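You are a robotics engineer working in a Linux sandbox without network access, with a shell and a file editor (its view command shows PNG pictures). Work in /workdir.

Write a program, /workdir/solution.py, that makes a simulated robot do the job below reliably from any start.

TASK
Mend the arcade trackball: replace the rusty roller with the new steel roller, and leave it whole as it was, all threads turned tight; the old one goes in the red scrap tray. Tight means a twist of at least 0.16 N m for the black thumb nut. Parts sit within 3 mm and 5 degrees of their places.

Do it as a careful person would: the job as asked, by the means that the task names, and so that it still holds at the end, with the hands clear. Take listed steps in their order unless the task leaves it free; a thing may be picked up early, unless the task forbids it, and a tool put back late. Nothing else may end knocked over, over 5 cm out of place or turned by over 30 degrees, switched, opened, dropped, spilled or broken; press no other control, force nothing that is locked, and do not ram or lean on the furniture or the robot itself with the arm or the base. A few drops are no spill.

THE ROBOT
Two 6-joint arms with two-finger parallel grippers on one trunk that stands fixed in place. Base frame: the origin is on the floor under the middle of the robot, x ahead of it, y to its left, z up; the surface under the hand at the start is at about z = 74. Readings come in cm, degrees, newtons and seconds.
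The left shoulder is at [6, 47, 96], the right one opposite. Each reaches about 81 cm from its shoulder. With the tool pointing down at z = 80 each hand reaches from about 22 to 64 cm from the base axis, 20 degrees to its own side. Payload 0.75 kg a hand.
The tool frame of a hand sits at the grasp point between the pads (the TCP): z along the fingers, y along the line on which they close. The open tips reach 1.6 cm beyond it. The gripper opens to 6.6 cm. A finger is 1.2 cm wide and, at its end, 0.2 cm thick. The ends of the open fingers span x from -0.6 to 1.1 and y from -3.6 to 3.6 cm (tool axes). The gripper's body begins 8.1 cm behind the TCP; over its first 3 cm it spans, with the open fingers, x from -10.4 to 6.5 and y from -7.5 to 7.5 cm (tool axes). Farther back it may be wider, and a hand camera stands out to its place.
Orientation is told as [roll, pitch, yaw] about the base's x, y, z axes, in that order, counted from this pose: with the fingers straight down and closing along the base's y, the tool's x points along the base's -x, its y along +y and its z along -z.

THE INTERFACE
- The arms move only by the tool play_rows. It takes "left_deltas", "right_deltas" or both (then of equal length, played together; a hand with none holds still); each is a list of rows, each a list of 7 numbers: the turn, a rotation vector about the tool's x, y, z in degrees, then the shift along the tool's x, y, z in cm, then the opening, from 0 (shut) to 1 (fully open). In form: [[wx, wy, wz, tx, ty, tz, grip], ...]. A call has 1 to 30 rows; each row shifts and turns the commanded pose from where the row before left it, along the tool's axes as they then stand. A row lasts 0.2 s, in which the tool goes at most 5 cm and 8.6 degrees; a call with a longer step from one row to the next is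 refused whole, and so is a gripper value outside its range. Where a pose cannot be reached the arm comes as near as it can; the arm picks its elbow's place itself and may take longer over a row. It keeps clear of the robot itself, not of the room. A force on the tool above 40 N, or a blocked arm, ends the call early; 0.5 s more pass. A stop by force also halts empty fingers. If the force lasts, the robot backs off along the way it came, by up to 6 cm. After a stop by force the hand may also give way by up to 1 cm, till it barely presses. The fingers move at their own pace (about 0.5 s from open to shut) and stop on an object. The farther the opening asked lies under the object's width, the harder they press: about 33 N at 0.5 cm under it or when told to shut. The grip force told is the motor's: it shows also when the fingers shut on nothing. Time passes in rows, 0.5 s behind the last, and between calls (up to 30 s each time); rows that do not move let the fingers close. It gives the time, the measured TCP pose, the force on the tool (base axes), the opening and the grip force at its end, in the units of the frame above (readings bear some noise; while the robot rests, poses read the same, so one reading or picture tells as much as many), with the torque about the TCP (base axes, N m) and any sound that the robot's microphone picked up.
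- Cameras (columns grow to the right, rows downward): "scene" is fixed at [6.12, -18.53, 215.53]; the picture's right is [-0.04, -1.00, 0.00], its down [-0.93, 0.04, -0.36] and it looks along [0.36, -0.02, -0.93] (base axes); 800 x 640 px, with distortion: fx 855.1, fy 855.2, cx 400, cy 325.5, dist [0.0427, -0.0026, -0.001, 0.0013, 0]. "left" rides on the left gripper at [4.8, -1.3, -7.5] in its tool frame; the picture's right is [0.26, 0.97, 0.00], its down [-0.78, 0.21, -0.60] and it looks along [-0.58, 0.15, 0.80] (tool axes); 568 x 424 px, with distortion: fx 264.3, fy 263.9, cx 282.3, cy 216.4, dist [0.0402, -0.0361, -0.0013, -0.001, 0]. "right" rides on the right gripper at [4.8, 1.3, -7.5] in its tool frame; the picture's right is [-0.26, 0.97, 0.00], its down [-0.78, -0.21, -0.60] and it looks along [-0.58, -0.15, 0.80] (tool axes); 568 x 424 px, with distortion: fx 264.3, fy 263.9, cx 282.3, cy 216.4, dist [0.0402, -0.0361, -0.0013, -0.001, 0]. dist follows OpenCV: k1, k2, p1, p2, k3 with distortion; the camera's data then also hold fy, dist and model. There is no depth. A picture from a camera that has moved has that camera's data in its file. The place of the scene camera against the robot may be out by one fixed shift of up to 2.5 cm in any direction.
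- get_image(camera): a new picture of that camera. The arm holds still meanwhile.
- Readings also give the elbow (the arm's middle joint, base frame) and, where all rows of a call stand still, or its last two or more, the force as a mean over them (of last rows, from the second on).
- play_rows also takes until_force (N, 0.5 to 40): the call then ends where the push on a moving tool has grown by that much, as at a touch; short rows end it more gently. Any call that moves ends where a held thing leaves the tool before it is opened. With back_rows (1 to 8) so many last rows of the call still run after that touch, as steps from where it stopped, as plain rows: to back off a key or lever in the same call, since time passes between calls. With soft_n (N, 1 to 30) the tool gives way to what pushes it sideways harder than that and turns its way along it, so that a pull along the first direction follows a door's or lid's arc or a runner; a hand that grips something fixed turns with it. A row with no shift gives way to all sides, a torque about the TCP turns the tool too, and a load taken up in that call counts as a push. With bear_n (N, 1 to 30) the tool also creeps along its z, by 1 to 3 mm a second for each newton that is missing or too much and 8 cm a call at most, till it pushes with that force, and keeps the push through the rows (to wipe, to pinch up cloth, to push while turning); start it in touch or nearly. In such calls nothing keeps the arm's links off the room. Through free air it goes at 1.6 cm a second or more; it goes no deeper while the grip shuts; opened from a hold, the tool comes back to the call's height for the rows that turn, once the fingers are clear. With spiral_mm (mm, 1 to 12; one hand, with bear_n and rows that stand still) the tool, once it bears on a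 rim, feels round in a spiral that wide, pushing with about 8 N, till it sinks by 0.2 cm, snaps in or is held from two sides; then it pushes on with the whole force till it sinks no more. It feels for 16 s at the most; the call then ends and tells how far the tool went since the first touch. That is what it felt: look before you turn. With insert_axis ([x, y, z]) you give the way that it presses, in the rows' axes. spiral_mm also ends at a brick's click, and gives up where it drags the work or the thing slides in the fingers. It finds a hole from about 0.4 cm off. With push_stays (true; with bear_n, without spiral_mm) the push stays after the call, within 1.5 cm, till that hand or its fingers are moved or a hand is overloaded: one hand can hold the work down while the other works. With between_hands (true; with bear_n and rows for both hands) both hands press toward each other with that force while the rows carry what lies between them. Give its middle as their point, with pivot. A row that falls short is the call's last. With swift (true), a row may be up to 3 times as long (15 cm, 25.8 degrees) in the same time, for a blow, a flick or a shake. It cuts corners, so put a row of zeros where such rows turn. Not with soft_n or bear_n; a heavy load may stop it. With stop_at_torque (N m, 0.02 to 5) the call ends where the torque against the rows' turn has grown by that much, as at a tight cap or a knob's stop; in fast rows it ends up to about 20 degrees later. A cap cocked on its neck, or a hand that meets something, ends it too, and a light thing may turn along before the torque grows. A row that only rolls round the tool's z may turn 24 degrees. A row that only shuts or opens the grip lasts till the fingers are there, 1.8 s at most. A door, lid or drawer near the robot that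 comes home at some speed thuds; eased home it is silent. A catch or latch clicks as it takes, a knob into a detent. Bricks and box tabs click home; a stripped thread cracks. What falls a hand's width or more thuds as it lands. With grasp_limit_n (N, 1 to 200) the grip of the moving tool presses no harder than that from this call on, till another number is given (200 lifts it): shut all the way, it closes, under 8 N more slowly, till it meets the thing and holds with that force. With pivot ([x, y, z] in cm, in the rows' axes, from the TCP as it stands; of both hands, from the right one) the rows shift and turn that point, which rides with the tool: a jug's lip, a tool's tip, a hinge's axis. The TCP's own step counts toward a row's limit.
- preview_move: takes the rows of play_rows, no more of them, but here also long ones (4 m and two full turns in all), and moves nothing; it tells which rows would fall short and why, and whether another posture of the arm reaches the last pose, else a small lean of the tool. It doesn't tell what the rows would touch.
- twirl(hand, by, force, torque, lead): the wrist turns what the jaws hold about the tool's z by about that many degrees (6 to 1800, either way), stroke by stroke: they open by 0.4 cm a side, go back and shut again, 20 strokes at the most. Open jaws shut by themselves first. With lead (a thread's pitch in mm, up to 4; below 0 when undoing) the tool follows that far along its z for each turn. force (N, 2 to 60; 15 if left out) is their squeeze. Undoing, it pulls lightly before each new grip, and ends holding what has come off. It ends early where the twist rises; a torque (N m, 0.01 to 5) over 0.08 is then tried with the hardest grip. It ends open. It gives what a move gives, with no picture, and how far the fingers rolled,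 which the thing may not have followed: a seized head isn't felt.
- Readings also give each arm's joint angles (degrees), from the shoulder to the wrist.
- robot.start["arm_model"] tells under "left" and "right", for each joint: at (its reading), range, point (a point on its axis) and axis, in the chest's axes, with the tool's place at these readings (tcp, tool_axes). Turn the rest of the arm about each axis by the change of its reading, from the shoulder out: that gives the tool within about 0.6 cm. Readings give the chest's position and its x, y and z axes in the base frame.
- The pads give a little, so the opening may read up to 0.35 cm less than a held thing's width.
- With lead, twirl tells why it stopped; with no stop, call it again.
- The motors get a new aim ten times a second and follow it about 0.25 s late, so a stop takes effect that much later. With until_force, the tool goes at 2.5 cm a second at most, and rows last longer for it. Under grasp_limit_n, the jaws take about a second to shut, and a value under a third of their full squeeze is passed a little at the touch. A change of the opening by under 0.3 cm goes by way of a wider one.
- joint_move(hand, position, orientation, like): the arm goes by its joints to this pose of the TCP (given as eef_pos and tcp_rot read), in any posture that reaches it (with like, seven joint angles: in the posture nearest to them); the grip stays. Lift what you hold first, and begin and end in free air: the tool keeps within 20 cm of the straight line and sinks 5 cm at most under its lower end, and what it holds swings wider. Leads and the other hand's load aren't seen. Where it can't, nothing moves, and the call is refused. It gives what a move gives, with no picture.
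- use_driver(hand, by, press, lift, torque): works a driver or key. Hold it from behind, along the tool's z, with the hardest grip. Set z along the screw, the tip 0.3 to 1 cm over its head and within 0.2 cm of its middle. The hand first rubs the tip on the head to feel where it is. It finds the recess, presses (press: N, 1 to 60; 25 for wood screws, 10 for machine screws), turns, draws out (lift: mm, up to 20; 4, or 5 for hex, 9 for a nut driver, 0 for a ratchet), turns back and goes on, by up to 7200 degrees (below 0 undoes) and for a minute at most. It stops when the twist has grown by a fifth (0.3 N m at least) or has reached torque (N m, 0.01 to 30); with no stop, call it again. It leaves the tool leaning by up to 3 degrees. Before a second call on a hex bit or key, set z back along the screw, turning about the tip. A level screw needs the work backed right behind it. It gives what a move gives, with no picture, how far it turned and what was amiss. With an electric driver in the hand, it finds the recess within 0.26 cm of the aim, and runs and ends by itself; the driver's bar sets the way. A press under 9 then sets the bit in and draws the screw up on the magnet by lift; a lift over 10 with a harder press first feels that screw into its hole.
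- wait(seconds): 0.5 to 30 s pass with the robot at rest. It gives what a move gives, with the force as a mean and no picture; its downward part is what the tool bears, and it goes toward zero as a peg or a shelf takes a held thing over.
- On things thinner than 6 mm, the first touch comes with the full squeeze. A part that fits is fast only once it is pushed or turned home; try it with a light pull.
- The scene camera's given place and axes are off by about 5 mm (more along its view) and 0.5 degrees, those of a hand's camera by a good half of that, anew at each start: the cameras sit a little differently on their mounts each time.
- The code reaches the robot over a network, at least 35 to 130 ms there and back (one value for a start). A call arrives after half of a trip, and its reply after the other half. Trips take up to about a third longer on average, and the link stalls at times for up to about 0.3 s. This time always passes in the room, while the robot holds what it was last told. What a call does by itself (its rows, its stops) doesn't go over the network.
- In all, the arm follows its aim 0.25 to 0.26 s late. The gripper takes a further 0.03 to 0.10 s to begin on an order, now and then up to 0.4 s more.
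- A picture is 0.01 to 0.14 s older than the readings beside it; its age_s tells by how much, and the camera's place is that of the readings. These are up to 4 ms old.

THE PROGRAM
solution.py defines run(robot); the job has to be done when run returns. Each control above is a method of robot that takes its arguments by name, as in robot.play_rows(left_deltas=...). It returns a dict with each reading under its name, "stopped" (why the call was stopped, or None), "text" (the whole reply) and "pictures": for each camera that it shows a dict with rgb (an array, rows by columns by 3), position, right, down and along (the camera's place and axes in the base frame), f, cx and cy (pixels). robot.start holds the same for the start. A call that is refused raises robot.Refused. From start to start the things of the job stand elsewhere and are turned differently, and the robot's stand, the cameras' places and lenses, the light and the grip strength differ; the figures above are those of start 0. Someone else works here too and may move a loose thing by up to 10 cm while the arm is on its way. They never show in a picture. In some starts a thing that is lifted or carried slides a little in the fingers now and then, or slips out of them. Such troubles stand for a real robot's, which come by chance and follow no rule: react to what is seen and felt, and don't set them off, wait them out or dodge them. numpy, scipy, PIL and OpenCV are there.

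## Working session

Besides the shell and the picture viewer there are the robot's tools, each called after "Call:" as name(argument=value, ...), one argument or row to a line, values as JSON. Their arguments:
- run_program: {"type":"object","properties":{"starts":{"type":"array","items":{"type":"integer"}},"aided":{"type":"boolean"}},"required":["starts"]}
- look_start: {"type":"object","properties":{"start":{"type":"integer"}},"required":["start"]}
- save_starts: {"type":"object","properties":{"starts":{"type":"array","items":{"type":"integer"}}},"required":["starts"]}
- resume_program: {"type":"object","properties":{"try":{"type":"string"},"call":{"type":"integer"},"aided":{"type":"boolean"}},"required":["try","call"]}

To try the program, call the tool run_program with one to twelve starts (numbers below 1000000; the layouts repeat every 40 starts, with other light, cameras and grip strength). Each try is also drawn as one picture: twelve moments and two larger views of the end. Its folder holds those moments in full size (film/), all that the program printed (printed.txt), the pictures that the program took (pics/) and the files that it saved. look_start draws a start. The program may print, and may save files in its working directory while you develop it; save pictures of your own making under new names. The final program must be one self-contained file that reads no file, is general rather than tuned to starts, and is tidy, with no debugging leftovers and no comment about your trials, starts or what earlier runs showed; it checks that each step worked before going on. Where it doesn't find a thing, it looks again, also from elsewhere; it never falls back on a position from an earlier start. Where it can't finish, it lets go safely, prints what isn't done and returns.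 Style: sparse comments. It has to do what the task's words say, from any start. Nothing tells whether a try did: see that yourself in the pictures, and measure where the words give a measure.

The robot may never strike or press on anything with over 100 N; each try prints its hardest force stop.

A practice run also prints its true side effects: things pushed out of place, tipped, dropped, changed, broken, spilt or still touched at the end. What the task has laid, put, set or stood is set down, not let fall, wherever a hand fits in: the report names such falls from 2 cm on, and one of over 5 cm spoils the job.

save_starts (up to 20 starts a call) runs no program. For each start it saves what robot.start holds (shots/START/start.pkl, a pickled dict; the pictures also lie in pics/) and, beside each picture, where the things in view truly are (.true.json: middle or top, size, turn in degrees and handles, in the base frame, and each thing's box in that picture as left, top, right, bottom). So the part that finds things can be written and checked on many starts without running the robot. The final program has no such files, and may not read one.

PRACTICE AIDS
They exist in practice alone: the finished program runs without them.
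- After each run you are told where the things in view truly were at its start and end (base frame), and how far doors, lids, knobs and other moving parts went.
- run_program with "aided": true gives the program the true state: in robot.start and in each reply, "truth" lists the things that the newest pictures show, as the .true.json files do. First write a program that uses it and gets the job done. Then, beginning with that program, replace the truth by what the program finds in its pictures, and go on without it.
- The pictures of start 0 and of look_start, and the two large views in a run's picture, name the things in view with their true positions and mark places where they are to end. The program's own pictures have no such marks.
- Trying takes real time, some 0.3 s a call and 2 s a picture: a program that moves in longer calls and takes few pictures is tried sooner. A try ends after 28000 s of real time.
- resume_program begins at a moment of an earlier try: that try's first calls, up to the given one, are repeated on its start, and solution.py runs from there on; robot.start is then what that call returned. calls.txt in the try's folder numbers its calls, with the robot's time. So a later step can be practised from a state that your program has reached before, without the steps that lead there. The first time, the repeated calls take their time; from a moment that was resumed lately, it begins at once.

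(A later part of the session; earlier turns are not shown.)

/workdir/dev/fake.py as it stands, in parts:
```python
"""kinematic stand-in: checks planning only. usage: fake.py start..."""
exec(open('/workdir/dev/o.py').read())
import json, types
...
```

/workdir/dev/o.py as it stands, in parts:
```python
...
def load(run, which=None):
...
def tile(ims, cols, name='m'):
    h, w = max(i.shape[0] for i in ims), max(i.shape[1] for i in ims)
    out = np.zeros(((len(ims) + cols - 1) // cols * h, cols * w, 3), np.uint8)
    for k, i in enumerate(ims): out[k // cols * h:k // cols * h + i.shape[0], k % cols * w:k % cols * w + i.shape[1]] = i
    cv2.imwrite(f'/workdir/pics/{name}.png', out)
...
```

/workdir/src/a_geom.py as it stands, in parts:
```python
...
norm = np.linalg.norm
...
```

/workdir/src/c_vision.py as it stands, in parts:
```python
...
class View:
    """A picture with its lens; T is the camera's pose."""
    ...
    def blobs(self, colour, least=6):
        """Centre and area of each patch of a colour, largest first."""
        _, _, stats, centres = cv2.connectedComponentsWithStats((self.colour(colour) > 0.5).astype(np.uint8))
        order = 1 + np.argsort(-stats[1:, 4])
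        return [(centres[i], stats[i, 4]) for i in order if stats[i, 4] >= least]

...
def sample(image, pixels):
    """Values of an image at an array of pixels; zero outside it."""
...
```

View /workdir/pics/m.png

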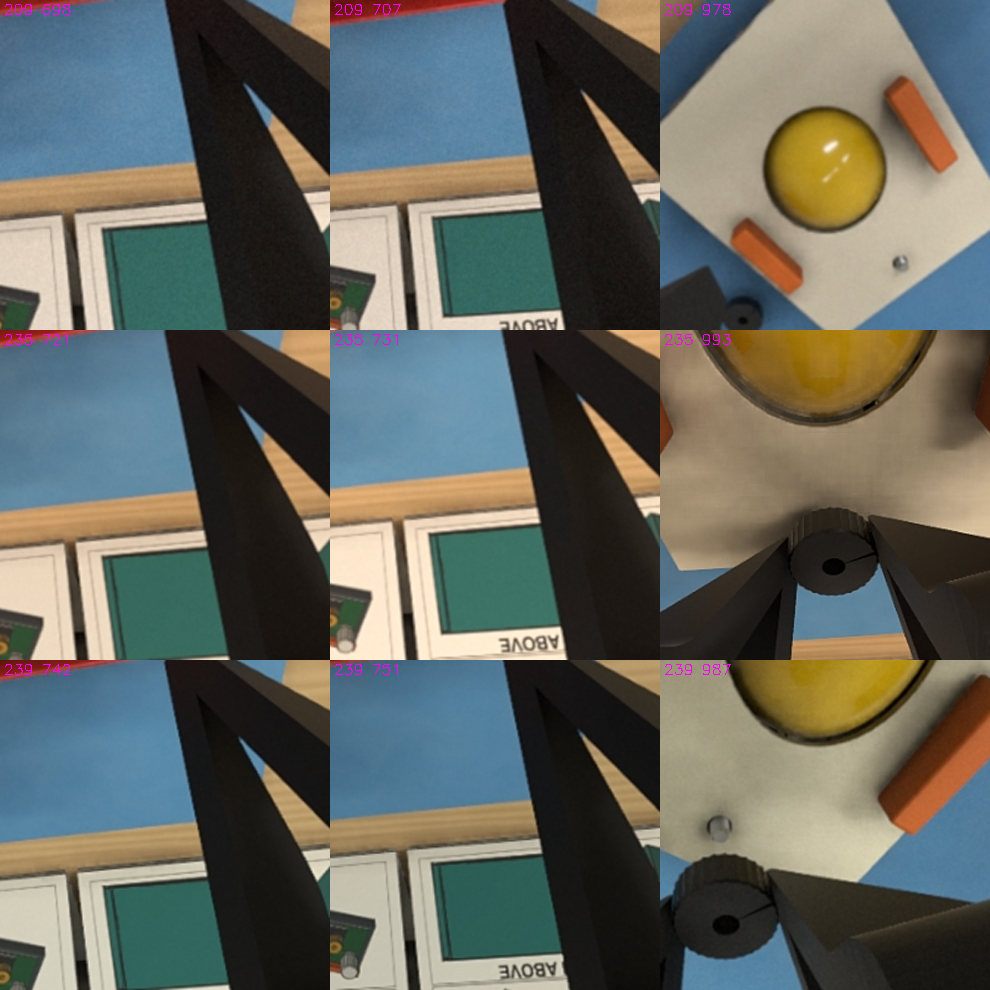

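```bash
cd /workdir && cat > dev/last_open.py <<'E'
"""for unaided runs: the last look into the open housing, and the last look at the closed one"""
exec(open('/workdir/dev/o.py').read())
import os
ims = []
for run in sum([sorted(glob.glob(f'/workdir/runs/{a}*')) for a in sys.argv[1:]], []):
    fs = sorted((f for f in glob.glob(run + '/pics/*_right.png')), key=lambda f: int(os.path.basename(f).split('_')[0]))
    rows = []
    for f in fs:
        rgb = cv2.imread(f)[..., ::-1]; v = View(dict(json.load(open(f[:-3] + 'json')), rgb=rgb))
        y = [(c, a) for c, a in v.blobs('yellow', 1500) if sample(v.tones[0], c[None])[0] > 0]
        if not y: continue
        c, a = y[0]; r = np.sqrt(a / np.pi)
        orange = sum(ar for p, ar in v.blobs('orange', 200) if 1.3 * r < norm(p - c) < 3 * r)
        rows.append((f, c, r, v.T[2, 3], orange))
    opened = [x for x in rows if x[4] < 150 and 40 < x[2] < 62 and abs(x[1][0] - 284) < 60]
    for f, c, r, *_ in [opened[-3], opened[-2], rows[-2]]:
        im = cv2.imread(f); h = int(min(r * 3.3, 170)); c = np.clip(c, h, np.array(im.shape[1::-1]) - h).astype(int)
        im = cv2.resize(im[c[1] - h:c[1] + h, c[0] - h:c[0] + h], (330, 330), interpolation=cv2.INTER_CUBIC)
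        cv2.putText(im, run[-3:] + ' ' + os.path.basename(f)[:4], (3, 14), 0, .5, (255, 0, 255)); ims.append(im)
tile(ims, 3 if len(ims) <= 9 else 6)
E
python3 dev/last_open.py 049_start209 049_start235 049_start239
```

```text
(no output)
```

View /workdir/pics/m.png

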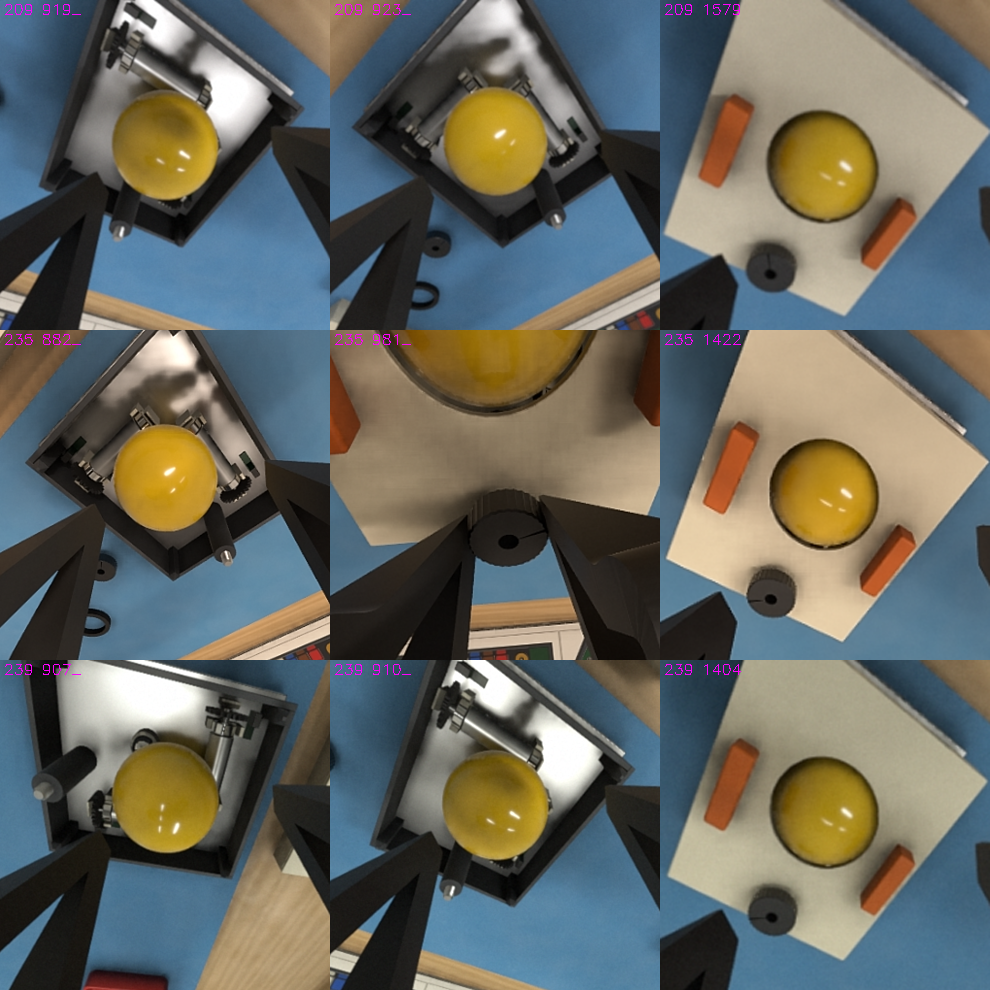

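Call:
run_program(
  starts=[241,243,244,245,246,247,248,250],
)

```text
start 241: the program ran to its end; ended at 2236 s after 1403 calls; force stops 0; side effects: none; picture: runs/050_start241/film.png
truly, at the start (base frame, cm): new steel roller middle [49.8, -24.1, 75.7], turned -57.0 degrees; large yellow ball middle [46.0, -4.0, 79.6], turned -90.0 degrees; cream trackball cover middle [46.8, -4.0, 80.7], turned -90.0 degrees; black thumb nut middle [51.6, -4.0, 82.0], turned -90.0 degrees; arcade trackball housing middle [46.9, -4.0, 78.3], turned -90.0 degrees; blue work board middle [53.5, -4.0, 75.4], turned -90.0 degrees; red scrap tray middle [47.5, 27.0, 76.0], turned -90.0 degrees
truly, at the end (base frame, cm): large yellow ball middle [46.0, -4.0, 79.6], turned -91.0 degrees; cream trackball cover middle [46.8, -4.1, 80.7], turned -91.0 degrees; black thumb nut middle [51.6, -4.1, 82.0], turned -143.0 degrees; rusty roller middle [47.6, 26.5, 76.1], turned -91.0 degrees; red scrap tray top [47.5, 27.0, 75.2], turned -90.0 degrees; red trackball ball middle [45.7, 52.6, 76.4], turned -32.0 degrees; small white dish middle [45.7, 52.6, 75.0], turned -32.0 degrees; red scrap tray middle [47.5, 27.0, 76.0], turned -90.0 degrees
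Done: find the parts
Done: take off the thumb nut
Done: take off the cover
Done: take out the ball
Done: put the rusty roller in the scrap tray
Done: seat the new roller
Done: seat the ball
Done: seat the cover
The twist on the thumb nut reads 0.41 N m.
The twist on the thumb nut reads 0.41 N m.
Done: screw the thumb nut tight
Done: slide the trackball back to its place

start 243: the program ran to its end; ended at 1967 s after 1293 calls; force stops 0; side effects: none; picture: runs/050_start243/film.png
truly, at the start (base frame, cm): new steel roller middle [36.0, -23.1, 74.9], turned 103.0 degrees; large yellow ball middle [46.0, -4.0, 79.6], turned -90.0 degrees; cream trackball cover middle [46.8, -4.0, 80.7], turned -90.0 degrees; black thumb nut middle [51.6, -4.0, 82.0], turned -90.0 degrees; red scrap tray top [47.5, 27.0, 75.2], turned -90.0 degrees; red scrap tray middle [47.5, 27.0, 76.0], turned -90.0 degrees; arcade trackball housing middle [46.9, -4.0, 78.3], turned -90.0 degrees; blue work board middle [53.5, -4.0, 75.4], turned -90.0 degrees; red trackball ball middle [45.6, 48.8, 76.4], turned 21.0 degrees; small white dish middle [45.6, 48.8, 75.0], turned 21.0 degrees
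truly, at the end (base frame, cm): large yellow ball middle [45.9, -4.1, 79.6], turned -95.0 degrees; cream trackball cover middle [46.8, -4.1, 80.7], turned -91.0 degrees; black thumb nut middle [51.5, -4.2, 82.0], turned -78.0 degrees; rusty roller middle [47.5, 26.6, 76.1], turned -91.0 degrees; red scrap tray top [47.5, 27.0, 75.2], turned -90.0 degrees; red scrap tray middle [47.5, 27.0, 76.0], turned -90.0 degrees
Done: find the parts
Done: take off the thumb nut
Done: take off the cover
Done: take out the ball
Done: put the rusty roller in the scrap tray
Done: seat the new roller
Done: seat the ball
Done: seat the cover
The twist on the thumb nut reads 0.30 N m.
The twist on the thumb nut reads 0.42 N m.
Done: screw the thumb nut tight
Done: slide the trackball back to its place

start 244: the program ran to its end; ended at 2149 s after 1437 calls; force stops 0; side effects: none; picture: runs/050_start244/film.png
truly, at the start (base frame, cm): new steel roller middle [51.1, -20.3, 75.7], turned 45.0 degrees; large yellow ball middle [46.0, -4.0, 79.6], turned -90.0 degrees; cream trackball cover middle [46.8, -4.0, 80.7], turned -90.0 degrees; black thumb nut middle [51.6, -4.0, 82.0], turned -90.0 degrees; red scrap tray top [47.5, 27.0, 75.2], turned -90.0 degrees; red scrap tray middle [47.5, 27.0, 76.0], turned -90.0 degrees; arcade trackball housing middle [46.9, -4.0, 78.3], turned -90.0 degrees; blue work board middle [53.5, -4.0, 75.4], turned -90.0 degrees; red trackball ball middle [45.4, 48.6, 76.4], turned 3.0 degrees; small white dish middle [45.4, 48.6, 75.0], turned 3.0 degrees
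truly, at the end (base frame, cm): large yellow ball middle [46.0, -3.7, 79.6], turned -87.0 degrees; cream trackball cover middle [46.8, -3.8, 80.7], turned -89.0 degrees; black thumb nut middle [51.6, -3.6, 82.0], turned -22.0 degrees; rusty roller middle [47.5, 26.6, 76.1], turned -90.0 degrees; red scrap tray top [47.5, 27.0, 75.2], turned -90.0 degrees; red trackball ball middle [45.4, 48.6, 76.4], turned 3.0 degrees; small white dish middle [45.4, 48.6, 75.0], turned 3.0 degrees; red scrap tray middle [47.5, 27.0, 76.0], turned -90.0 degrees
Done: find the parts
Done: take off the thumb nut
Done: take off the cover
Done: take out the ball
Done: put the rusty roller in the scrap tray
Done: seat the new roller
Done: seat the ball
Done: seat the cover
The twist on the thumb nut reads 0.29 N m.
The twist on the thumb nut reads 0.42 N m.
Done: screw the thumb nut tight
Done: slide the trackball back to its place

start 245: the program ran to its end; ended at 2167 s after 1318 calls; force stops 0; side effects: none; picture: runs/050_start245/film.png
truly, at the start (base frame, cm): new steel roller middle [43.6, -18.5, 75.7], turned -144.0 degrees; large yellow ball middle [46.0, -4.0, 79.6], turned -90.0 degrees; cream trackball cover middle [46.9, -4.0, 80.7], turned -90.0 degrees; black thumb nut middle [51.6, -4.0, 82.0], turned -90.0 degrees; red scrap tray top [47.5, 27.0, 75.2], turned -90.0 degrees; arcade trackball housing middle [46.9, -4.0, 78.3], turned -90.0 degrees; blue work board middle [53.5, -4.0, 75.4], turned -90.0 degrees; red scrap tray middle [47.5, 27.0, 76.0], turned -90.0 degrees
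truly, at the end (base frame, cm): steel roller middle [47.9, -1.5, 77.1], turned -1.0 degrees; large yellow ball middle [46.0, -4.0, 79.6], turned -90.0 degrees; cream trackball cover middle [46.8, -4.1, 80.7], turned -91.0 degrees; black thumb nut middle [51.6, -4.1, 82.0], turned -71.0 degrees; rusty roller middle [47.5, 26.6, 76.1], turned -90.0 degrees; red scrap tray top [47.5, 27.0, 75.2], turned -90.0 degrees; small white dish middle [46.4, 51.2, 75.0], turned -16.0 degrees; red scrap tray middle [47.5, 27.0, 76.0], turned -90.0 degrees
Done: find the parts
Done: take off the thumb nut
Done: take off the cover
Done: take out the ball
Done: put the rusty roller in the scrap tray
Done: seat the new roller
Done: seat the ball
Done: seat the cover
The twist on the thumb nut reads 0.48 N m.
The twist on the thumb nut reads 0.40 N m.
Done: screw the thumb nut tight
Done: slide the trackball back to its place

start 246: the program ran to its end; ended at 1775 s after 1042 calls; force stops 0; side effects: none; picture: runs/050_start246/film.png
truly, at the start (base frame, cm): new steel roller middle [40.8, -26.0, 75.7], turned 95.0 degrees; steel roller middle [47.8, -11.5, 77.1], turned 0.0 degrees; large yellow ball middle [46.0, -14.0, 79.6], turned -90.0 degrees; cream trackball cover middle [46.8, -14.0, 80.7], turned -90.0 degrees; black thumb nut middle [51.6, -14.0, 82.0], turned -90.0 degrees; red scrap tray top [47.5, 17.0, 75.2], turned -90.0 degrees; red scrap tray middle [47.5, 17.0, 76.0], turned -90.0 degrees; arcade trackball housing middle [46.9, -14.0, 78.3], turned -90.0 degrees; blue work board middle [53.5, -14.0, 75.4], turned -90.0 degrees; red trackball ball middle [42.3, 37.6, 76.4], turned 0.0 degrees; small white dish middle [42.3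, 37.6, 75.0], turned 0.0 degrees
truly, at the end (base frame, cm): new steel roller middle [43.3, -15.8, 77.1], turned -89.0 degrees; steel roller middle [47.7, -11.4, 77.1], turned 1.0 degrees; large yellow ball middle [45.8, -14.0, 79.6], turned -90.0 degrees; cream trackball cover middle [46.7, -14.0, 80.7], turned -90.0 degrees; black thumb nut middle [51.5, -14.0, 82.0], turned -54.0 degrees; rusty roller middle [47.5, 16.6, 76.1], turned -91.0 degrees; red scrap tray top [47.5, 17.0, 75.2], turned -90.0 degrees; red trackball ball middle [42.3, 37.6, 76.4], turned 0.0 degrees; small white dish middle [42.3, 37.6, 75.0], turned 0.0 degrees; red scrap tray middle [47.5, 17.0, 76.0], turned -90.0 degrees; arcade trackball housing middle [46.7, -14.0, 78.3], turned -89.0 degrees
Done: find the parts
Done: take off the thumb nut
Done: take off the cover
Done: take out the ball
Done: put the rusty roller in the scrap tray
Done: seat the new roller
Done: seat the ball
Done: seat the cover
The twist on the thumb nut reads 0.39 N m.
The twist on the thumb nut reads 0.42 N m.
Done: screw the thumb nut tight
Done: slide the trackball back to its place

start 247: the program ran to its end; ended at 2239 s after 1471 calls; force stops 0; side effects: none; picture: runs/050_start247/film.png
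truly, at the start (base frame, cm): new steel roller middle [50.2, -19.0, 75.7], turned 100.0 degrees; large yellow ball middle [46.0, -4.0, 79.6], turned -90.0 degrees; cream trackball cover middle [46.8, -4.0, 80.7], turned -90.0 degrees; black thumb nut middle [51.6, -4.0, 82.0], turned -90.0 degrees; red scrap tray top [47.5, 27.0, 75.2], turned -90.0 degrees; arcade trackball housing middle [46.9, -4.0, 78.3], turned -90.0 degrees; blue work board middle [53.5, -4.0, 75.4], turned -90.0 degrees; red scrap tray middle [47.5, 27.0, 76.0], turned -90.0 degrees
truly, at the end (base frame, cm): large yellow ball middle [46.0, -4.2, 79.6], turned -90.0 degrees; cream trackball cover middle [46.9, -4.2, 80.7], turned -89.0 degrees; black thumb nut middle [51.7, -4.1, 82.0], turned -103.0 degrees; rusty roller middle [47.5, 26.6, 76.1], turned -91.0 degrees; red scrap tray top [47.5, 27.0, 75.2], turned -90.0 degrees; red trackball ball middle [49.9, 50.2, 76.4], turned -23.0 degrees; red scrap tray middle [47.5, 27.0, 76.0], turned -90.0 degrees; small white dish middle [49.9, 50.2, 75.0], turned -23.0 degrees
Done: find the parts
Done: take off the thumb nut
Done: take off the cover
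Done: take out the ball
Done: put the rusty roller in the scrap tray
Done: seat the new roller
Done: seat the ball
Done: seat the cover
The twist on the thumb nut reads 0.06 N m.
The twist on the thumb nut reads 0.28 N m.
The twist on the thumb nut reads 0.28 N m.
The twist on the thumb nut reads 0.39 N m.
Done: screw the thumb nut tight
Done: slide the trackball back to its place

start 248: the program ran to its end; ended at 1786 s after 1053 calls; force stops 0; side effects: none; picture: runs/050_start248/film.png
truly, at the start (base frame, cm): new steel roller middle [55.1, -28.0, 76.1], turned 82.0 degrees; large yellow ball middle [46.0, -14.0, 79.6], turned -90.0 degrees; cream trackball cover middle [46.8, -14.0, 80.7], turned -90.0 degrees; black thumb nut middle [51.6, -14.0, 82.0], turned -90.0 degrees; red scrap tray top [47.5, 17.0, 75.2], turned -90.0 degrees; arcade trackball housing middle [46.9, -14.0, 78.3], turned -90.0 degrees; blue work board middle [53.5, -14.0, 75.4], turned -90.0 degrees; red scrap tray middle [47.5, 17.0, 76.0], turned -90.0 degrees
truly, at the end (base frame, cm): new steel roller middle [43.7, -15.9, 77.1], turned -90.0 degrees; steel roller middle [48.0, -11.5, 77.1], turned 0.0 degrees; large yellow ball middle [46.2, -14.0, 79.6], turned -99.0 degrees; cream trackball cover middle [47.1, -14.0, 80.7], turned -90.0 degrees; black thumb nut middle [51.8, -14.0, 82.0], turned -79.0 degrees; rusty roller middle [47.5, 16.6, 76.1], turned -91.0 degrees; red scrap tray top [47.5, 17.0, 75.2], turned -90.0 degrees; red trackball ball middle [48.0, 38.0, 76.4], turned -25.0 degrees; small white dish middle [48.0, 38.0, 75.0], turned -25.0 degrees; red scrap tray middle [47.5, 17.0, 76.0], turned -90.0 degrees; arcade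 trackball housing middle [47.0, -14.0, 78.3], turned -90.0 degrees
Done: find the parts
Done: take off the thumb nut
Done: take off the cover
Done: take out the ball
Done: put the rusty roller in the scrap tray
Done: seat the new roller
Done: seat the ball
Done: seat the cover
The twist on the thumb nut reads 0.42 N m.
The twist on the thumb nut reads 0.39 N m.
Done: screw the thumb nut tight
Done: slide the trackball back to its place

start 250: the program ran to its end; ended at 2064 s after 1281 calls; force stops 0; side effects: none; picture: runs/050_start250/film.png
truly, at the start (base frame, cm): new steel roller middle [60.3, -19.2, 75.7], turned -131.0 degrees; large yellow ball middle [46.0, -24.0, 79.6], turned -90.0 degrees; cream trackball cover middle [46.8, -24.0, 80.7], turned -90.0 degrees; black thumb nut middle [51.6, -24.0, 82.0], turned -90.0 degrees; red scrap tray top [47.5, 7.0, 75.2], turned -90.0 degrees; red scrap tray middle [47.5, 7.0, 76.0], turned -90.0 degrees; arcade trackball housing middle [46.9, -24.0, 78.3], turned -90.0 degrees; red trackball ball middle [44.5, 26.2, 76.4], turned 17.0 degrees; small white dish middle [44.5, 26.2, 75.0], turned 17.0 degrees; blue work board middle [53.5, -24.0, 75.4], turned -90.0 degrees
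truly, at the end (base frame, cm): new steel roller middle [43.5, -25.9, 77.1], turned -90.0 degrees; steel roller middle [47.9, -21.6, 77.1], turned 0.0 degrees; large yellow ball middle [46.0, -24.1, 79.6], turned -100.0 degrees; cream trackball cover middle [46.9, -24.1, 80.7], turned -90.0 degrees; black thumb nut middle [51.7, -24.2, 82.0], turned -69.0 degrees; rusty roller middle [47.5, 6.7, 76.1], turned -90.0 degrees; red scrap tray top [47.5, 7.0, 75.2], turned -90.0 degrees; red trackball ball middle [44.5, 26.2, 76.4], turned 17.0 degrees; arcade trackball housing middle [46.9, -24.1, 78.3], turned -90.0 degrees; small white dish middle [44.5, 26.2, 75.0], turned 17.0 degrees; blue work board middle [53.5, -24.0, 75.4], turned -90.0 degrees
Done: find the parts
Done: take off the thumb nut
Done: take off the cover
Done: take out the ball
Done: put the rusty roller in the scrap tray
Done: seat the new roller
Done: seat the ball
Done: seat the cover
The twist on the thumb nut reads 0.46 N m.
The twist on the thumb nut reads 0.46 N m.
Done: screw the thumb nut tight
Done: slide the trackball back to its place
```

```bash
cd /workdir; sed -i 's/and abs(x\[1\]\[0\] - 284) < 60\]/and abs(x[1][0] - 284) < 60 and x[1][1] > 110]/; s/\[opened\[-3\], opened\[-2\], rows\[-2\]\]/[opened[-2], opened[-1]]/; s/tile(ims, 3 if len(ims) <= 9 else 6)/tile(ims, 4)/' dev/last_open.py; python3 dev/last_open.py 050_start241 050_start243 050_start244 050_start245 050_start247
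```

```text
(no output)
```

View /workdir/pics/m.png

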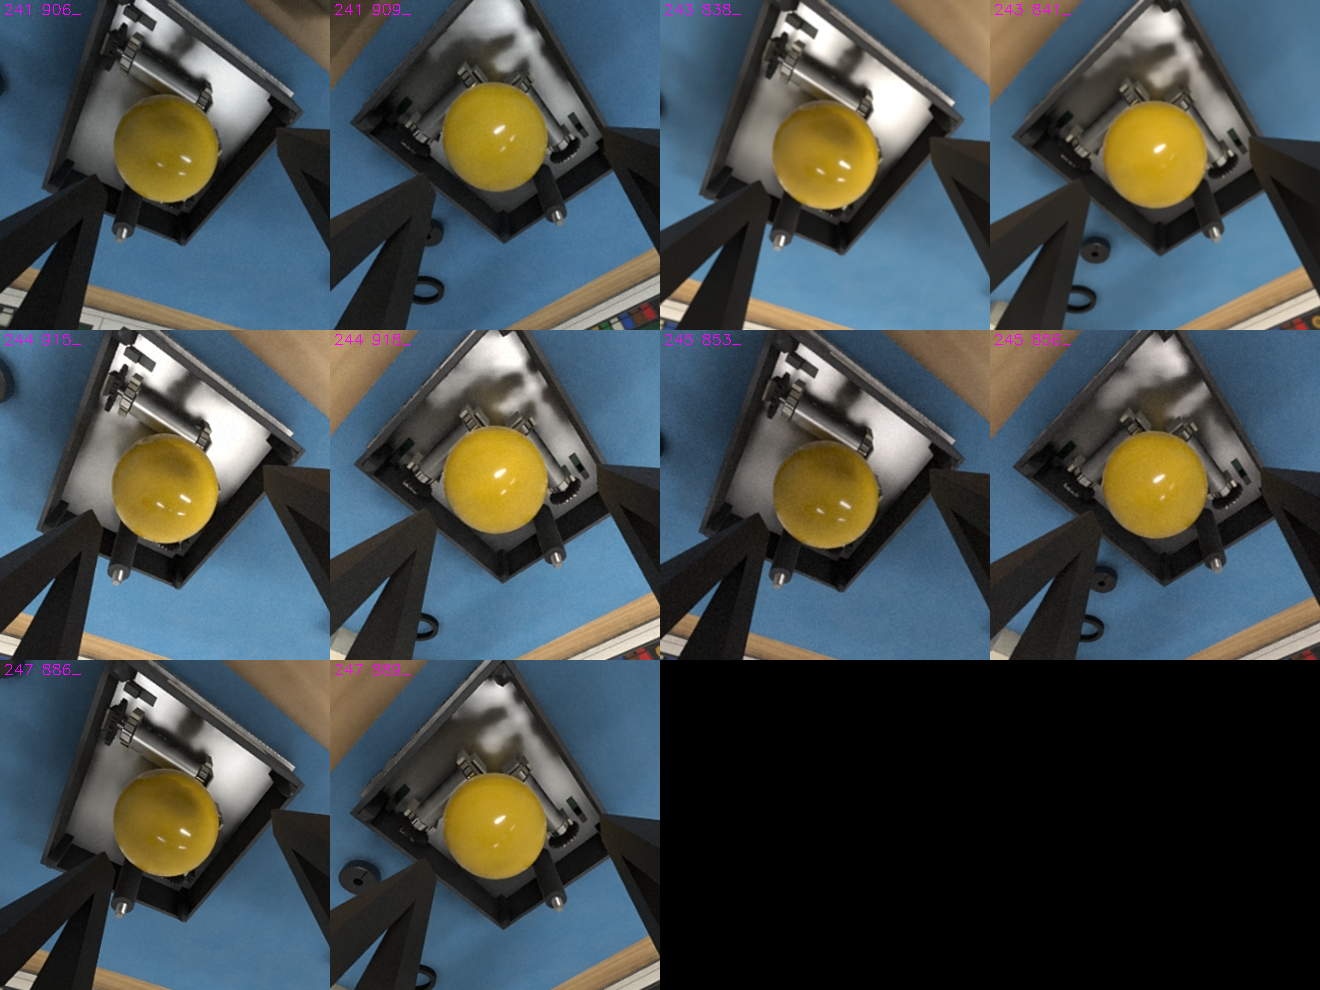

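Call:
run_program(
  starts=[291,292,294,303,306,313,317,318],
)

```text
start 291: the program ran to its end; ended at 2074 s after 1227 calls; force stops 0; side effects: none; picture: runs/051_start291/film.png
truly, at the start (base frame, cm): new steel roller middle [35.2, -0.6, 74.9], turned -170.0 degrees; large yellow ball middle [46.0, -4.0, 79.6], turned -90.0 degrees; cream trackball cover middle [46.8, -4.0, 80.7], turned -90.0 degrees; black thumb nut middle [51.6, -4.0, 82.0], turned -90.0 degrees; red scrap tray top [47.5, 27.0, 75.2], turned -90.0 degrees; arcade trackball housing middle [46.9, -4.0, 78.3], turned -90.0 degrees; red scrap tray middle [47.5, 27.0, 76.0], turned -90.0 degrees; blue work board middle [53.5, -4.0, 75.4], turned -90.0 degrees; red trackball ball middle [50.8, 45.1, 76.4], turned 33.0 degrees; small white dish middle [50.8, 45.1, 75.0], turned 33.0 degrees
truly, at the end (base frame, cm): large yellow ball middle [45.9, -4.1, 79.6], turned -89.0 degrees; cream trackball cover middle [46.7, -4.2, 80.7], turned -90.0 degrees; black thumb nut middle [51.6, -4.1, 82.0], turned -51.0 degrees; rusty roller middle [47.6, 26.6, 76.1], turned -89.0 degrees; red scrap tray top [47.5, 27.0, 75.2], turned -90.0 degrees; red trackball ball middle [50.8, 45.1, 76.4], turned 33.0 degrees; red scrap tray middle [47.5, 27.0, 76.0], turned -90.0 degrees; small white dish middle [50.8, 45.1, 75.0], turned 33.0 degrees
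Done: find the parts
Done: take off the thumb nut
Done: take off the cover
Done: take out the ball
Done: put the rusty roller in the scrap tray
Done: seat the new roller
Done: seat the ball
Done: seat the cover
The twist on the thumb nut reads 0.41 N m.
The twist on the thumb nut reads 0.45 N m.
Done: screw the thumb nut tight
Done: slide the trackball back to its place

start 292: the program ran to its end; ended at 1892 s after 1230 calls; force stops 0; side effects: none; picture: runs/051_start292/film.png
truly, at the start (base frame, cm): new steel roller middle [44.3, -13.9, 75.7], turned -84.0 degrees; large yellow ball middle [46.0, -4.0, 79.6], turned -90.0 degrees; cream trackball cover middle [46.9, -4.0, 80.7], turned -90.0 degrees; black thumb nut middle [51.6, -4.0, 82.0], turned -90.0 degrees; red scrap tray top [47.5, 27.0, 75.2], turned -90.0 degrees; arcade trackball housing middle [46.9, -4.0, 78.3], turned -90.0 degrees; blue work board middle [53.5, -4.0, 75.4], turned -90.0 degrees; red scrap tray middle [47.5, 27.0, 76.0], turned -90.0 degrees
truly, at the end (base frame, cm): new steel roller middle [43.3, -5.6, 77.1], turned -90.0 degrees; steel roller middle [47.7, -1.2, 77.1], turned 0.0 degrees; large yellow ball middle [45.8, -3.7, 79.6], turned -89.0 degrees; cream trackball cover middle [46.7, -3.8, 80.7], turned -90.0 degrees; black thumb nut middle [51.4, -3.8, 82.0], turned -10.0 degrees; rusty roller middle [47.5, 26.7, 76.1], turned -90.0 degrees; red scrap tray top [47.5, 27.0, 75.2], turned -90.0 degrees; red scrap tray middle [47.5, 27.0, 76.0], turned -90.0 degrees
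Done: find the parts
Done: take off the thumb nut
Done: take off the cover
Done: take out the ball
Done: put the rusty roller in the scrap tray
Done: seat the new roller
Done: seat the ball
Done: seat the cover
The twist on the thumb nut reads 0.39 N m.
The twist on the thumb nut reads 0.44 N m.
Done: screw the thumb nut tight
Done: slide the trackball back to its place

start 294: the program ran to its end; ended at 2161 s after 1352 calls; force stops 0; side effects: none; picture: runs/051_start294/film.png
truly, at the start (base frame, cm): new steel roller middle [34.6, -3.6, 74.9], turned -169.0 degrees; large yellow ball middle [46.0, -4.0, 79.6], turned -90.0 degrees; cream trackball cover middle [46.9, -4.0, 80.7], turned -90.0 degrees; black thumb nut middle [51.6, -4.0, 82.0], turned -90.0 degrees; red scrap tray top [47.5, 27.0, 75.2], turned -90.0 degrees; arcade trackball housing middle [46.9, -4.0, 78.3], turned -90.0 degrees; red scrap tray middle [47.5, 27.0, 76.0], turned -90.0 degrees; blue work board middle [53.5, -4.0, 75.4], turned -90.0 degrees
truly, at the end (base frame, cm): large yellow ball middle [46.0, -4.0, 79.6], turned 18.0 degrees; cream trackball cover middle [46.8, -4.1, 80.7], turned -91.0 degrees; black thumb nut middle [51.6, -4.1, 82.0], turned -48.0 degrees; rusty roller middle [47.5, 26.6, 76.1], turned -90.0 degrees; red scrap tray top [47.5, 27.0, 75.2], turned -90.0 degrees; red scrap tray middle [47.5, 27.0, 76.0], turned -90.0 degrees; red trackball ball middle [49.6, 53.0, 76.4], turned 3.0 degrees; small white dish middle [49.6, 53.0, 75.0], turned 3.0 degrees
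Done: find the parts
Done: take off the thumb nut
Done: take off the cover
Done: take out the ball
Done: put the rusty roller in the scrap tray
Trying again, because the new roller slipped out of the fingers.
Done: seat the new roller
Done: seat the ball
Done: seat the cover
The twist on the thumb nut reads 0.40 N m.
The twist on the thumb nut reads 0.41 N m.
Done: screw the thumb nut tight
Done: slide the trackball back to its place

start 303: the program ran to its end; ended at 2340 s after 1495 calls; force stops 0; side effects: none; picture: runs/051_start303/film.png
truly, at the start (base frame, cm): new steel roller middle [52.4, -33.1, 75.7], turned -77.0 degrees; large yellow ball middle [51.0, -9.0, 79.6], turned -90.0 degrees; cream trackball cover middle [51.9, -9.0, 80.7], turned -90.0 degrees; black thumb nut middle [56.6, -9.0, 82.0], turned -90.0 degrees; red scrap tray top [52.5, 22.0, 75.2], turned -90.0 degrees; arcade trackball housing middle [51.9, -9.0, 78.3], turned -90.0 degrees; red scrap tray middle [52.5, 22.0, 76.0], turned -90.0 degrees; blue work board middle [58.5, -9.0, 75.4], turned -90.0 degrees
truly, at the end (base frame, cm): new steel roller middle [48.1, -10.6, 77.1], turned -91.0 degrees; steel roller middle [52.6, -6.3, 77.1], turned -1.0 degrees; large yellow ball middle [50.7, -8.7, 79.6], turned -92.0 degrees; cream trackball cover middle [51.6, -8.8, 80.7], turned -91.0 degrees; black thumb nut middle [56.3, -8.9, 82.0], turned -174.0 degrees; rusty roller middle [52.5, 21.6, 76.1], turned -90.0 degrees; red scrap tray top [52.5, 22.0, 75.2], turned -90.0 degrees; red trackball ball middle [49.0, 46.1, 76.4], turned 15.0 degrees; small white dish middle [49.0, 46.1, 75.0], turned 15.0 degrees; red scrap tray middle [52.5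, 22.0, 76.0], turned -90.0 degrees
Done: find the parts
Done: take off the thumb nut
Done: take off the cover
Done: take out the ball
Done: put the rusty roller in the scrap tray
Done: seat the new roller
Done: seat the ball
Done: seat the cover
The twist on the thumb nut reads 0.04 N m.
The twist on the thumb nut reads 0.14 N m.
The twist on the thumb nut reads 0.32 N m.
The twist on the thumb nut reads 0.28 N m.
The twist on the thumb nut reads 0.27 N m.
The twist on the thumb nut reads 0.41 N m.
Done: screw the thumb nut tight
Done: slide the trackball back to its place

start 306: the program ran to its end; ended at 2179 s after 1431 calls; force stops 0; side effects: none; picture: runs/051_start306/film.png
truly, at the start (base frame, cm): new steel roller middle [53.1, -27.5, 75.7], turned -102.0 degrees; large yellow ball middle [51.0, -9.0, 79.6], turned -90.0 degrees; cream trackball cover middle [51.9, -9.0, 80.7], turned -90.0 degrees; black thumb nut middle [56.6, -9.0, 82.0], turned -90.0 degrees; red scrap tray top [52.5, 22.0, 75.2], turned -90.0 degrees; red scrap tray middle [52.5, 22.0, 76.0], turned -90.0 degrees; arcade trackball housing middle [51.9, -9.0, 78.3], turned -90.0 degrees; blue work board middle [58.5, -9.0, 75.4], turned -90.0 degrees
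truly, at the end (base frame, cm): new steel roller middle [48.2, -10.6, 77.1], turned -90.0 degrees; steel roller middle [52.6, -6.2, 77.1], turned 0.0 degrees; large yellow ball middle [50.7, -8.8, 79.6], turned -87.0 degrees; cream trackball cover middle [51.6, -8.8, 80.7], turned -90.0 degrees; black thumb nut middle [56.4, -8.8, 82.0], turned -104.0 degrees; rusty roller middle [52.4, 21.5, 76.1], turned -91.0 degrees; red scrap tray top [52.5, 22.0, 75.2], turned -90.0 degrees; red trackball ball middle [55.9, 48.5, 76.4], turned -13.0 degrees; small white dish middle [55.9, 48.5, 75.0], turned -13.0 degrees; red scrap tray middle [52.5, 22.0, 76.0], turned -90.0 degrees
Done: find the parts
Done: take off the thumb nut
Done: take off the cover
Done: take out the ball
Done: put the rusty roller in the scrap tray
Done: seat the new roller
Done: seat the ball
Done: seat the cover
The twist on the thumb nut reads 0.39 N m.
The twist on the thumb nut reads 0.43 N m.
Done: screw the thumb nut tight
Done: slide the trackball back to its place

start 313: the program ran to its end; ended at 1945 s after 1239 calls; force stops 0; side effects: none; picture: runs/051_start313/film.png
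truly, at the start (base frame, cm): new steel roller middle [39.7, -28.0, 75.7], turned -57.0 degrees; large yellow ball middle [46.0, -4.0, 79.6], turned -90.0 degrees; cream trackball cover middle [46.9, -4.0, 80.7], turned -90.0 degrees; black thumb nut middle [51.6, -4.0, 82.0], turned -90.0 degrees; red scrap tray top [47.5, 27.0, 75.2], turned -90.0 degrees; red scrap tray middle [47.5, 27.0, 76.0], turned -90.0 degrees; arcade trackball housing middle [46.9, -4.0, 78.3], turned -90.0 degrees; blue work board middle [53.5, -4.0, 75.4], turned -90.0 degrees; red trackball ball middle [50.2, 46.8, 76.4], turned -6.0 degrees; small white dish middle [50.2, 46.8, 75.0], turned -6.0 degrees
truly, at the end (base frame, cm): steel roller middle [47.8, -1.6, 77.1], turned 0.0 degrees; large yellow ball middle [46.0, -4.1, 79.6], turned -88.0 degrees; cream trackball cover middle [46.8, -4.2, 80.7], turned -91.0 degrees; rusty roller middle [47.5, 26.6, 76.1], turned -90.0 degrees; red scrap tray top [47.5, 27.0, 75.2], turned -90.0 degrees; red trackball ball middle [50.2, 46.8, 76.4], turned -6.0 degrees; red scrap tray middle [47.5, 27.0, 76.0], turned -90.0 degrees; small white dish middle [50.2, 46.8, 75.0], turned -6.0 degrees
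Done: find the parts
Done: take off the thumb nut
Done: take off the cover
Done: take out the ball
Done: put the rusty roller in the scrap tray
Done: seat the new roller
Done: seat the ball
Done: seat the cover
The twist on the thumb nut reads 0.31 N m.
The twist on the thumb nut reads 0.42 N m.
Done: screw the thumb nut tight
Done: slide the trackball back to its place

start 317: the program ran to its end; ended at 2359 s after 1486 calls; force stops 0; side effects: none; picture: runs/051_start317/film.png
truly, at the start (base frame, cm): new steel roller middle [35.1, -0.7, 74.9], turned 6.0 degrees; large yellow ball middle [46.0, -4.0, 79.6], turned -90.0 degrees; cream trackball cover middle [46.8, -4.0, 80.7], turned -90.0 degrees; black thumb nut middle [51.6, -4.0, 82.0], turned -90.0 degrees; red scrap tray top [47.5, 27.0, 75.2], turned -90.0 degrees; arcade trackball housing middle [46.9, -4.0, 78.3], turned -90.0 degrees; red scrap tray middle [47.5, 27.0, 76.0], turned -90.0 degrees; blue work board middle [53.5, -4.0, 75.4], turned -90.0 degrees
truly, at the end (base frame, cm): new steel roller middle [43.3, -5.9, 77.1], turned -90.0 degrees; steel roller middle [47.7, -1.6, 77.1], turned 0.0 degrees; large yellow ball middle [45.8, -4.1, 79.6], turned -89.0 degrees; cream trackball cover middle [46.7, -4.2, 80.7], turned -90.0 degrees; black thumb nut middle [51.5, -4.2, 82.0], turned -78.0 degrees; rusty roller middle [47.5, 27.1, 76.1], turned -91.0 degrees; red scrap tray top [47.6, 27.5, 75.2], turned -90.0 degrees; red trackball ball middle [48.6, 49.6, 76.4], turned 15.0 degrees; red scrap tray middle [47.6, 27.5, 76.0], turned -90.0 degrees; small white dish middle [48.6, 49.6, 75.0], turned 15.0 degrees
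Done: find the parts
Done: take off the thumb nut
Done: take off the cover
Done: take out the ball
Trying again, because the rusty roller slipped out of the fingers.
Trying again, because the rusty roller is not where it was.
Trying again, because the rusty roller is not where it was.
Trying again, because the rusty roller is not where it was.
Done: put the rusty roller in the scrap tray
Done: seat the new roller
Done: seat the ball
Done: seat the cover
The twist on the thumb nut reads 0.08 N m.
The twist on the thumb nut reads 0.42 N m.
The twist on the thumb nut reads 0.42 N m.
Done: screw the thumb nut tight
Done: slide the trackball back to its place

start 318: the program ran to its end; ended at 1962 s after 1258 calls; force stops 0; side effects: none; picture: runs/051_start318/film.png
truly, at the start (base frame, cm): new steel roller middle [49.4, -26.0, 75.7], turned 158.0 degrees; large yellow ball middle [46.0, -4.0, 79.6], turned -90.0 degrees; cream trackball cover middle [46.8, -4.0, 80.7], turned -90.0 degrees; black thumb nut middle [51.6, -4.0, 82.0], turned -90.0 degrees; red scrap tray top [47.5, 27.0, 75.2], turned -90.0 degrees; arcade trackball housing middle [46.8, -4.0, 78.3], turned -90.0 degrees; blue work board middle [53.5, -4.0, 75.4], turned -90.0 degrees; red scrap tray middle [47.5, 27.0, 76.0], turned -90.0 degrees
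truly, at the end (base frame, cm): new steel roller middle [43.4, -5.8, 77.1], turned -89.0 degrees; steel roller middle [47.8, -1.3, 77.1], turned 1.0 degrees; large yellow ball middle [45.9, -3.9, 79.6], turned -90.0 degrees; cream trackball cover middle [46.9, -3.9, 80.7], turned -90.0 degrees; black thumb nut middle [51.6, -3.8, 82.0], turned -100.0 degrees; rusty roller middle [47.5, 26.6, 76.1], turned -91.0 degrees; red scrap tray top [47.5, 27.0, 75.2], turned -90.0 degrees; red trackball ball middle [47.4, 46.6, 76.4], turned 0.0 degrees; small white dish middle [47.4, 46.6, 75.0], turned 0.0 degrees; red scrap tray middle [47.5, 27.0, 76.0], turned -90.0 degrees
Done: find the parts
Done: take off the thumb nut
Done: take off the cover
Done: take out the ball
Done: put the rusty roller in the scrap tray
Done: seat the new roller
Done: seat the ball
Done: seat the cover
The twist on the thumb nut reads 0.40 N m.
The twist on the thumb nut reads 0.41 N m.
Done: screw the thumb nut tight
Done: slide the trackball back to its place
```

```bash
cd /workdir && cmp solution.py final_v1.py && echo same && python3 dev/last_open.py 051_start291 051_start294 051_start313; cat dev/last_open.py; ls runs | tail -12
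```

```text
same
"""for unaided runs: the last look into the open housing, and the last look at the closed one"""
exec(open('/workdir/dev/o.py').read())
import os
ims = []
for run in sum([sorted(glob.glob(f'/workdir/runs/{a}*')) for a in sys.argv[1:]], []):
    fs = sorted((f for f in glob.glob(run + '/pics/*_right.png')), key=lambda f: int(os.path.basename(f).split('_')[0]))
    rows = []
    for f in fs:
        rgb = cv2.imread(f)[..., ::-1]; v = View(dict(json.load(open(f[:-3] + 'json')), rgb=rgb))
        y = [(c, a) for c, a in v.blobs('yellow', 1500) if sample(v.tones[0], c[None])[0] > 0]
        if not y: continue
        c, a = y[0]; r = np.sqrt(a / np.pi)
        orange = sum(ar for p, ar in v.blobs('orange', 200) if 1.3 * r < norm(p - c) < 3 * r)
        rows.append((f, c, r, v.T[2, 3], orange))
    opened = [x for x in rows if x[4] < 150 and 40 < x[2] < 62 and abs(x[1][0] - 284) < 60 and x[1][1] > 110]
    for f, c, r, *_ in [opened[-2], opened[-1]]:
        im = cv2.imread(f); h = int(min(r * 3.3, 170)); c = np.clip(c, h, np.array(im.shape[1::-1]) - h).astype(int)
        im = cv2.resize(im[c[1] - h:c[1] + h, c[0] - h:c[0] + h], (330, 330), interpolation=cv2.INTER_CUBIC)
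        cv2.putText(im, run[-3:] + ' ' + os.path.basename(f)[:4], (3, 14), 0, .5, (255, 0, 255)); ims.append(im)
tile(ims, 4)
050_start246
050_start247
050_start248
050_start250
051_start291
051_start292
051_start294
051_start303
051_start306
051_start313
051_start317
051_start318
```

```bash
cd /workdir && cat runs/051_start317/printed.txt; echo ----; cat runs/051_start313/printed.txt; echo ----; cat runs/051_start294/printed.txt; ls runs/051_start317; wc solution.py
```

```text
Done: find the parts
Done: take off the thumb nut
Done: take off the cover
Done: take out the ball
Trying again, because the rusty roller slipped out of the fingers.
Trying again, because the rusty roller is not where it was.
Trying again, because the rusty roller is not where it was.
Trying again, because the rusty roller is not where it was.
Done: put the rusty roller in the scrap tray
Done: seat the new roller
Done: seat the ball
Done: seat the cover
The twist on the thumb nut reads 0.08 N m.
The twist on the thumb nut reads 0.42 N m.
The twist on the thumb nut reads 0.42 N m.
Done: screw the thumb nut tight
Done: slide the trackball back to its place
----
Done: find the parts
Done: take off the thumb nut
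Done: take off the cover
Done: take out the ball
Done: put the rusty roller in the scrap tray
Done: seat the new roller
Done: seat the ball
Done: seat the cover
The twist on the thumb nut reads 0.31 N m.
The twist on the thumb nut reads 0.42 N m.
Done: screw the thumb nut tight
Done: slide the trackball back to its place
----
Done: find the parts
Done: take off the thumb nut
Done: take off the cover
Done: take out the ball
Done: put the rusty roller in the scrap tray
Trying again, because the new roller slipped out of the fingers.
Done: seat the new roller
Done: seat the ball
Done: seat the cover
The twist on the thumb nut reads 0.40 N m.
The twist on the thumb nut reads 0.41 N m.
Done: screw the thumb nut tight
Done: slide the trackball back to its place
calls.txt
film
film.png
pics
printed.txt
solution.py
 1589  8969 75527 solution.py
```

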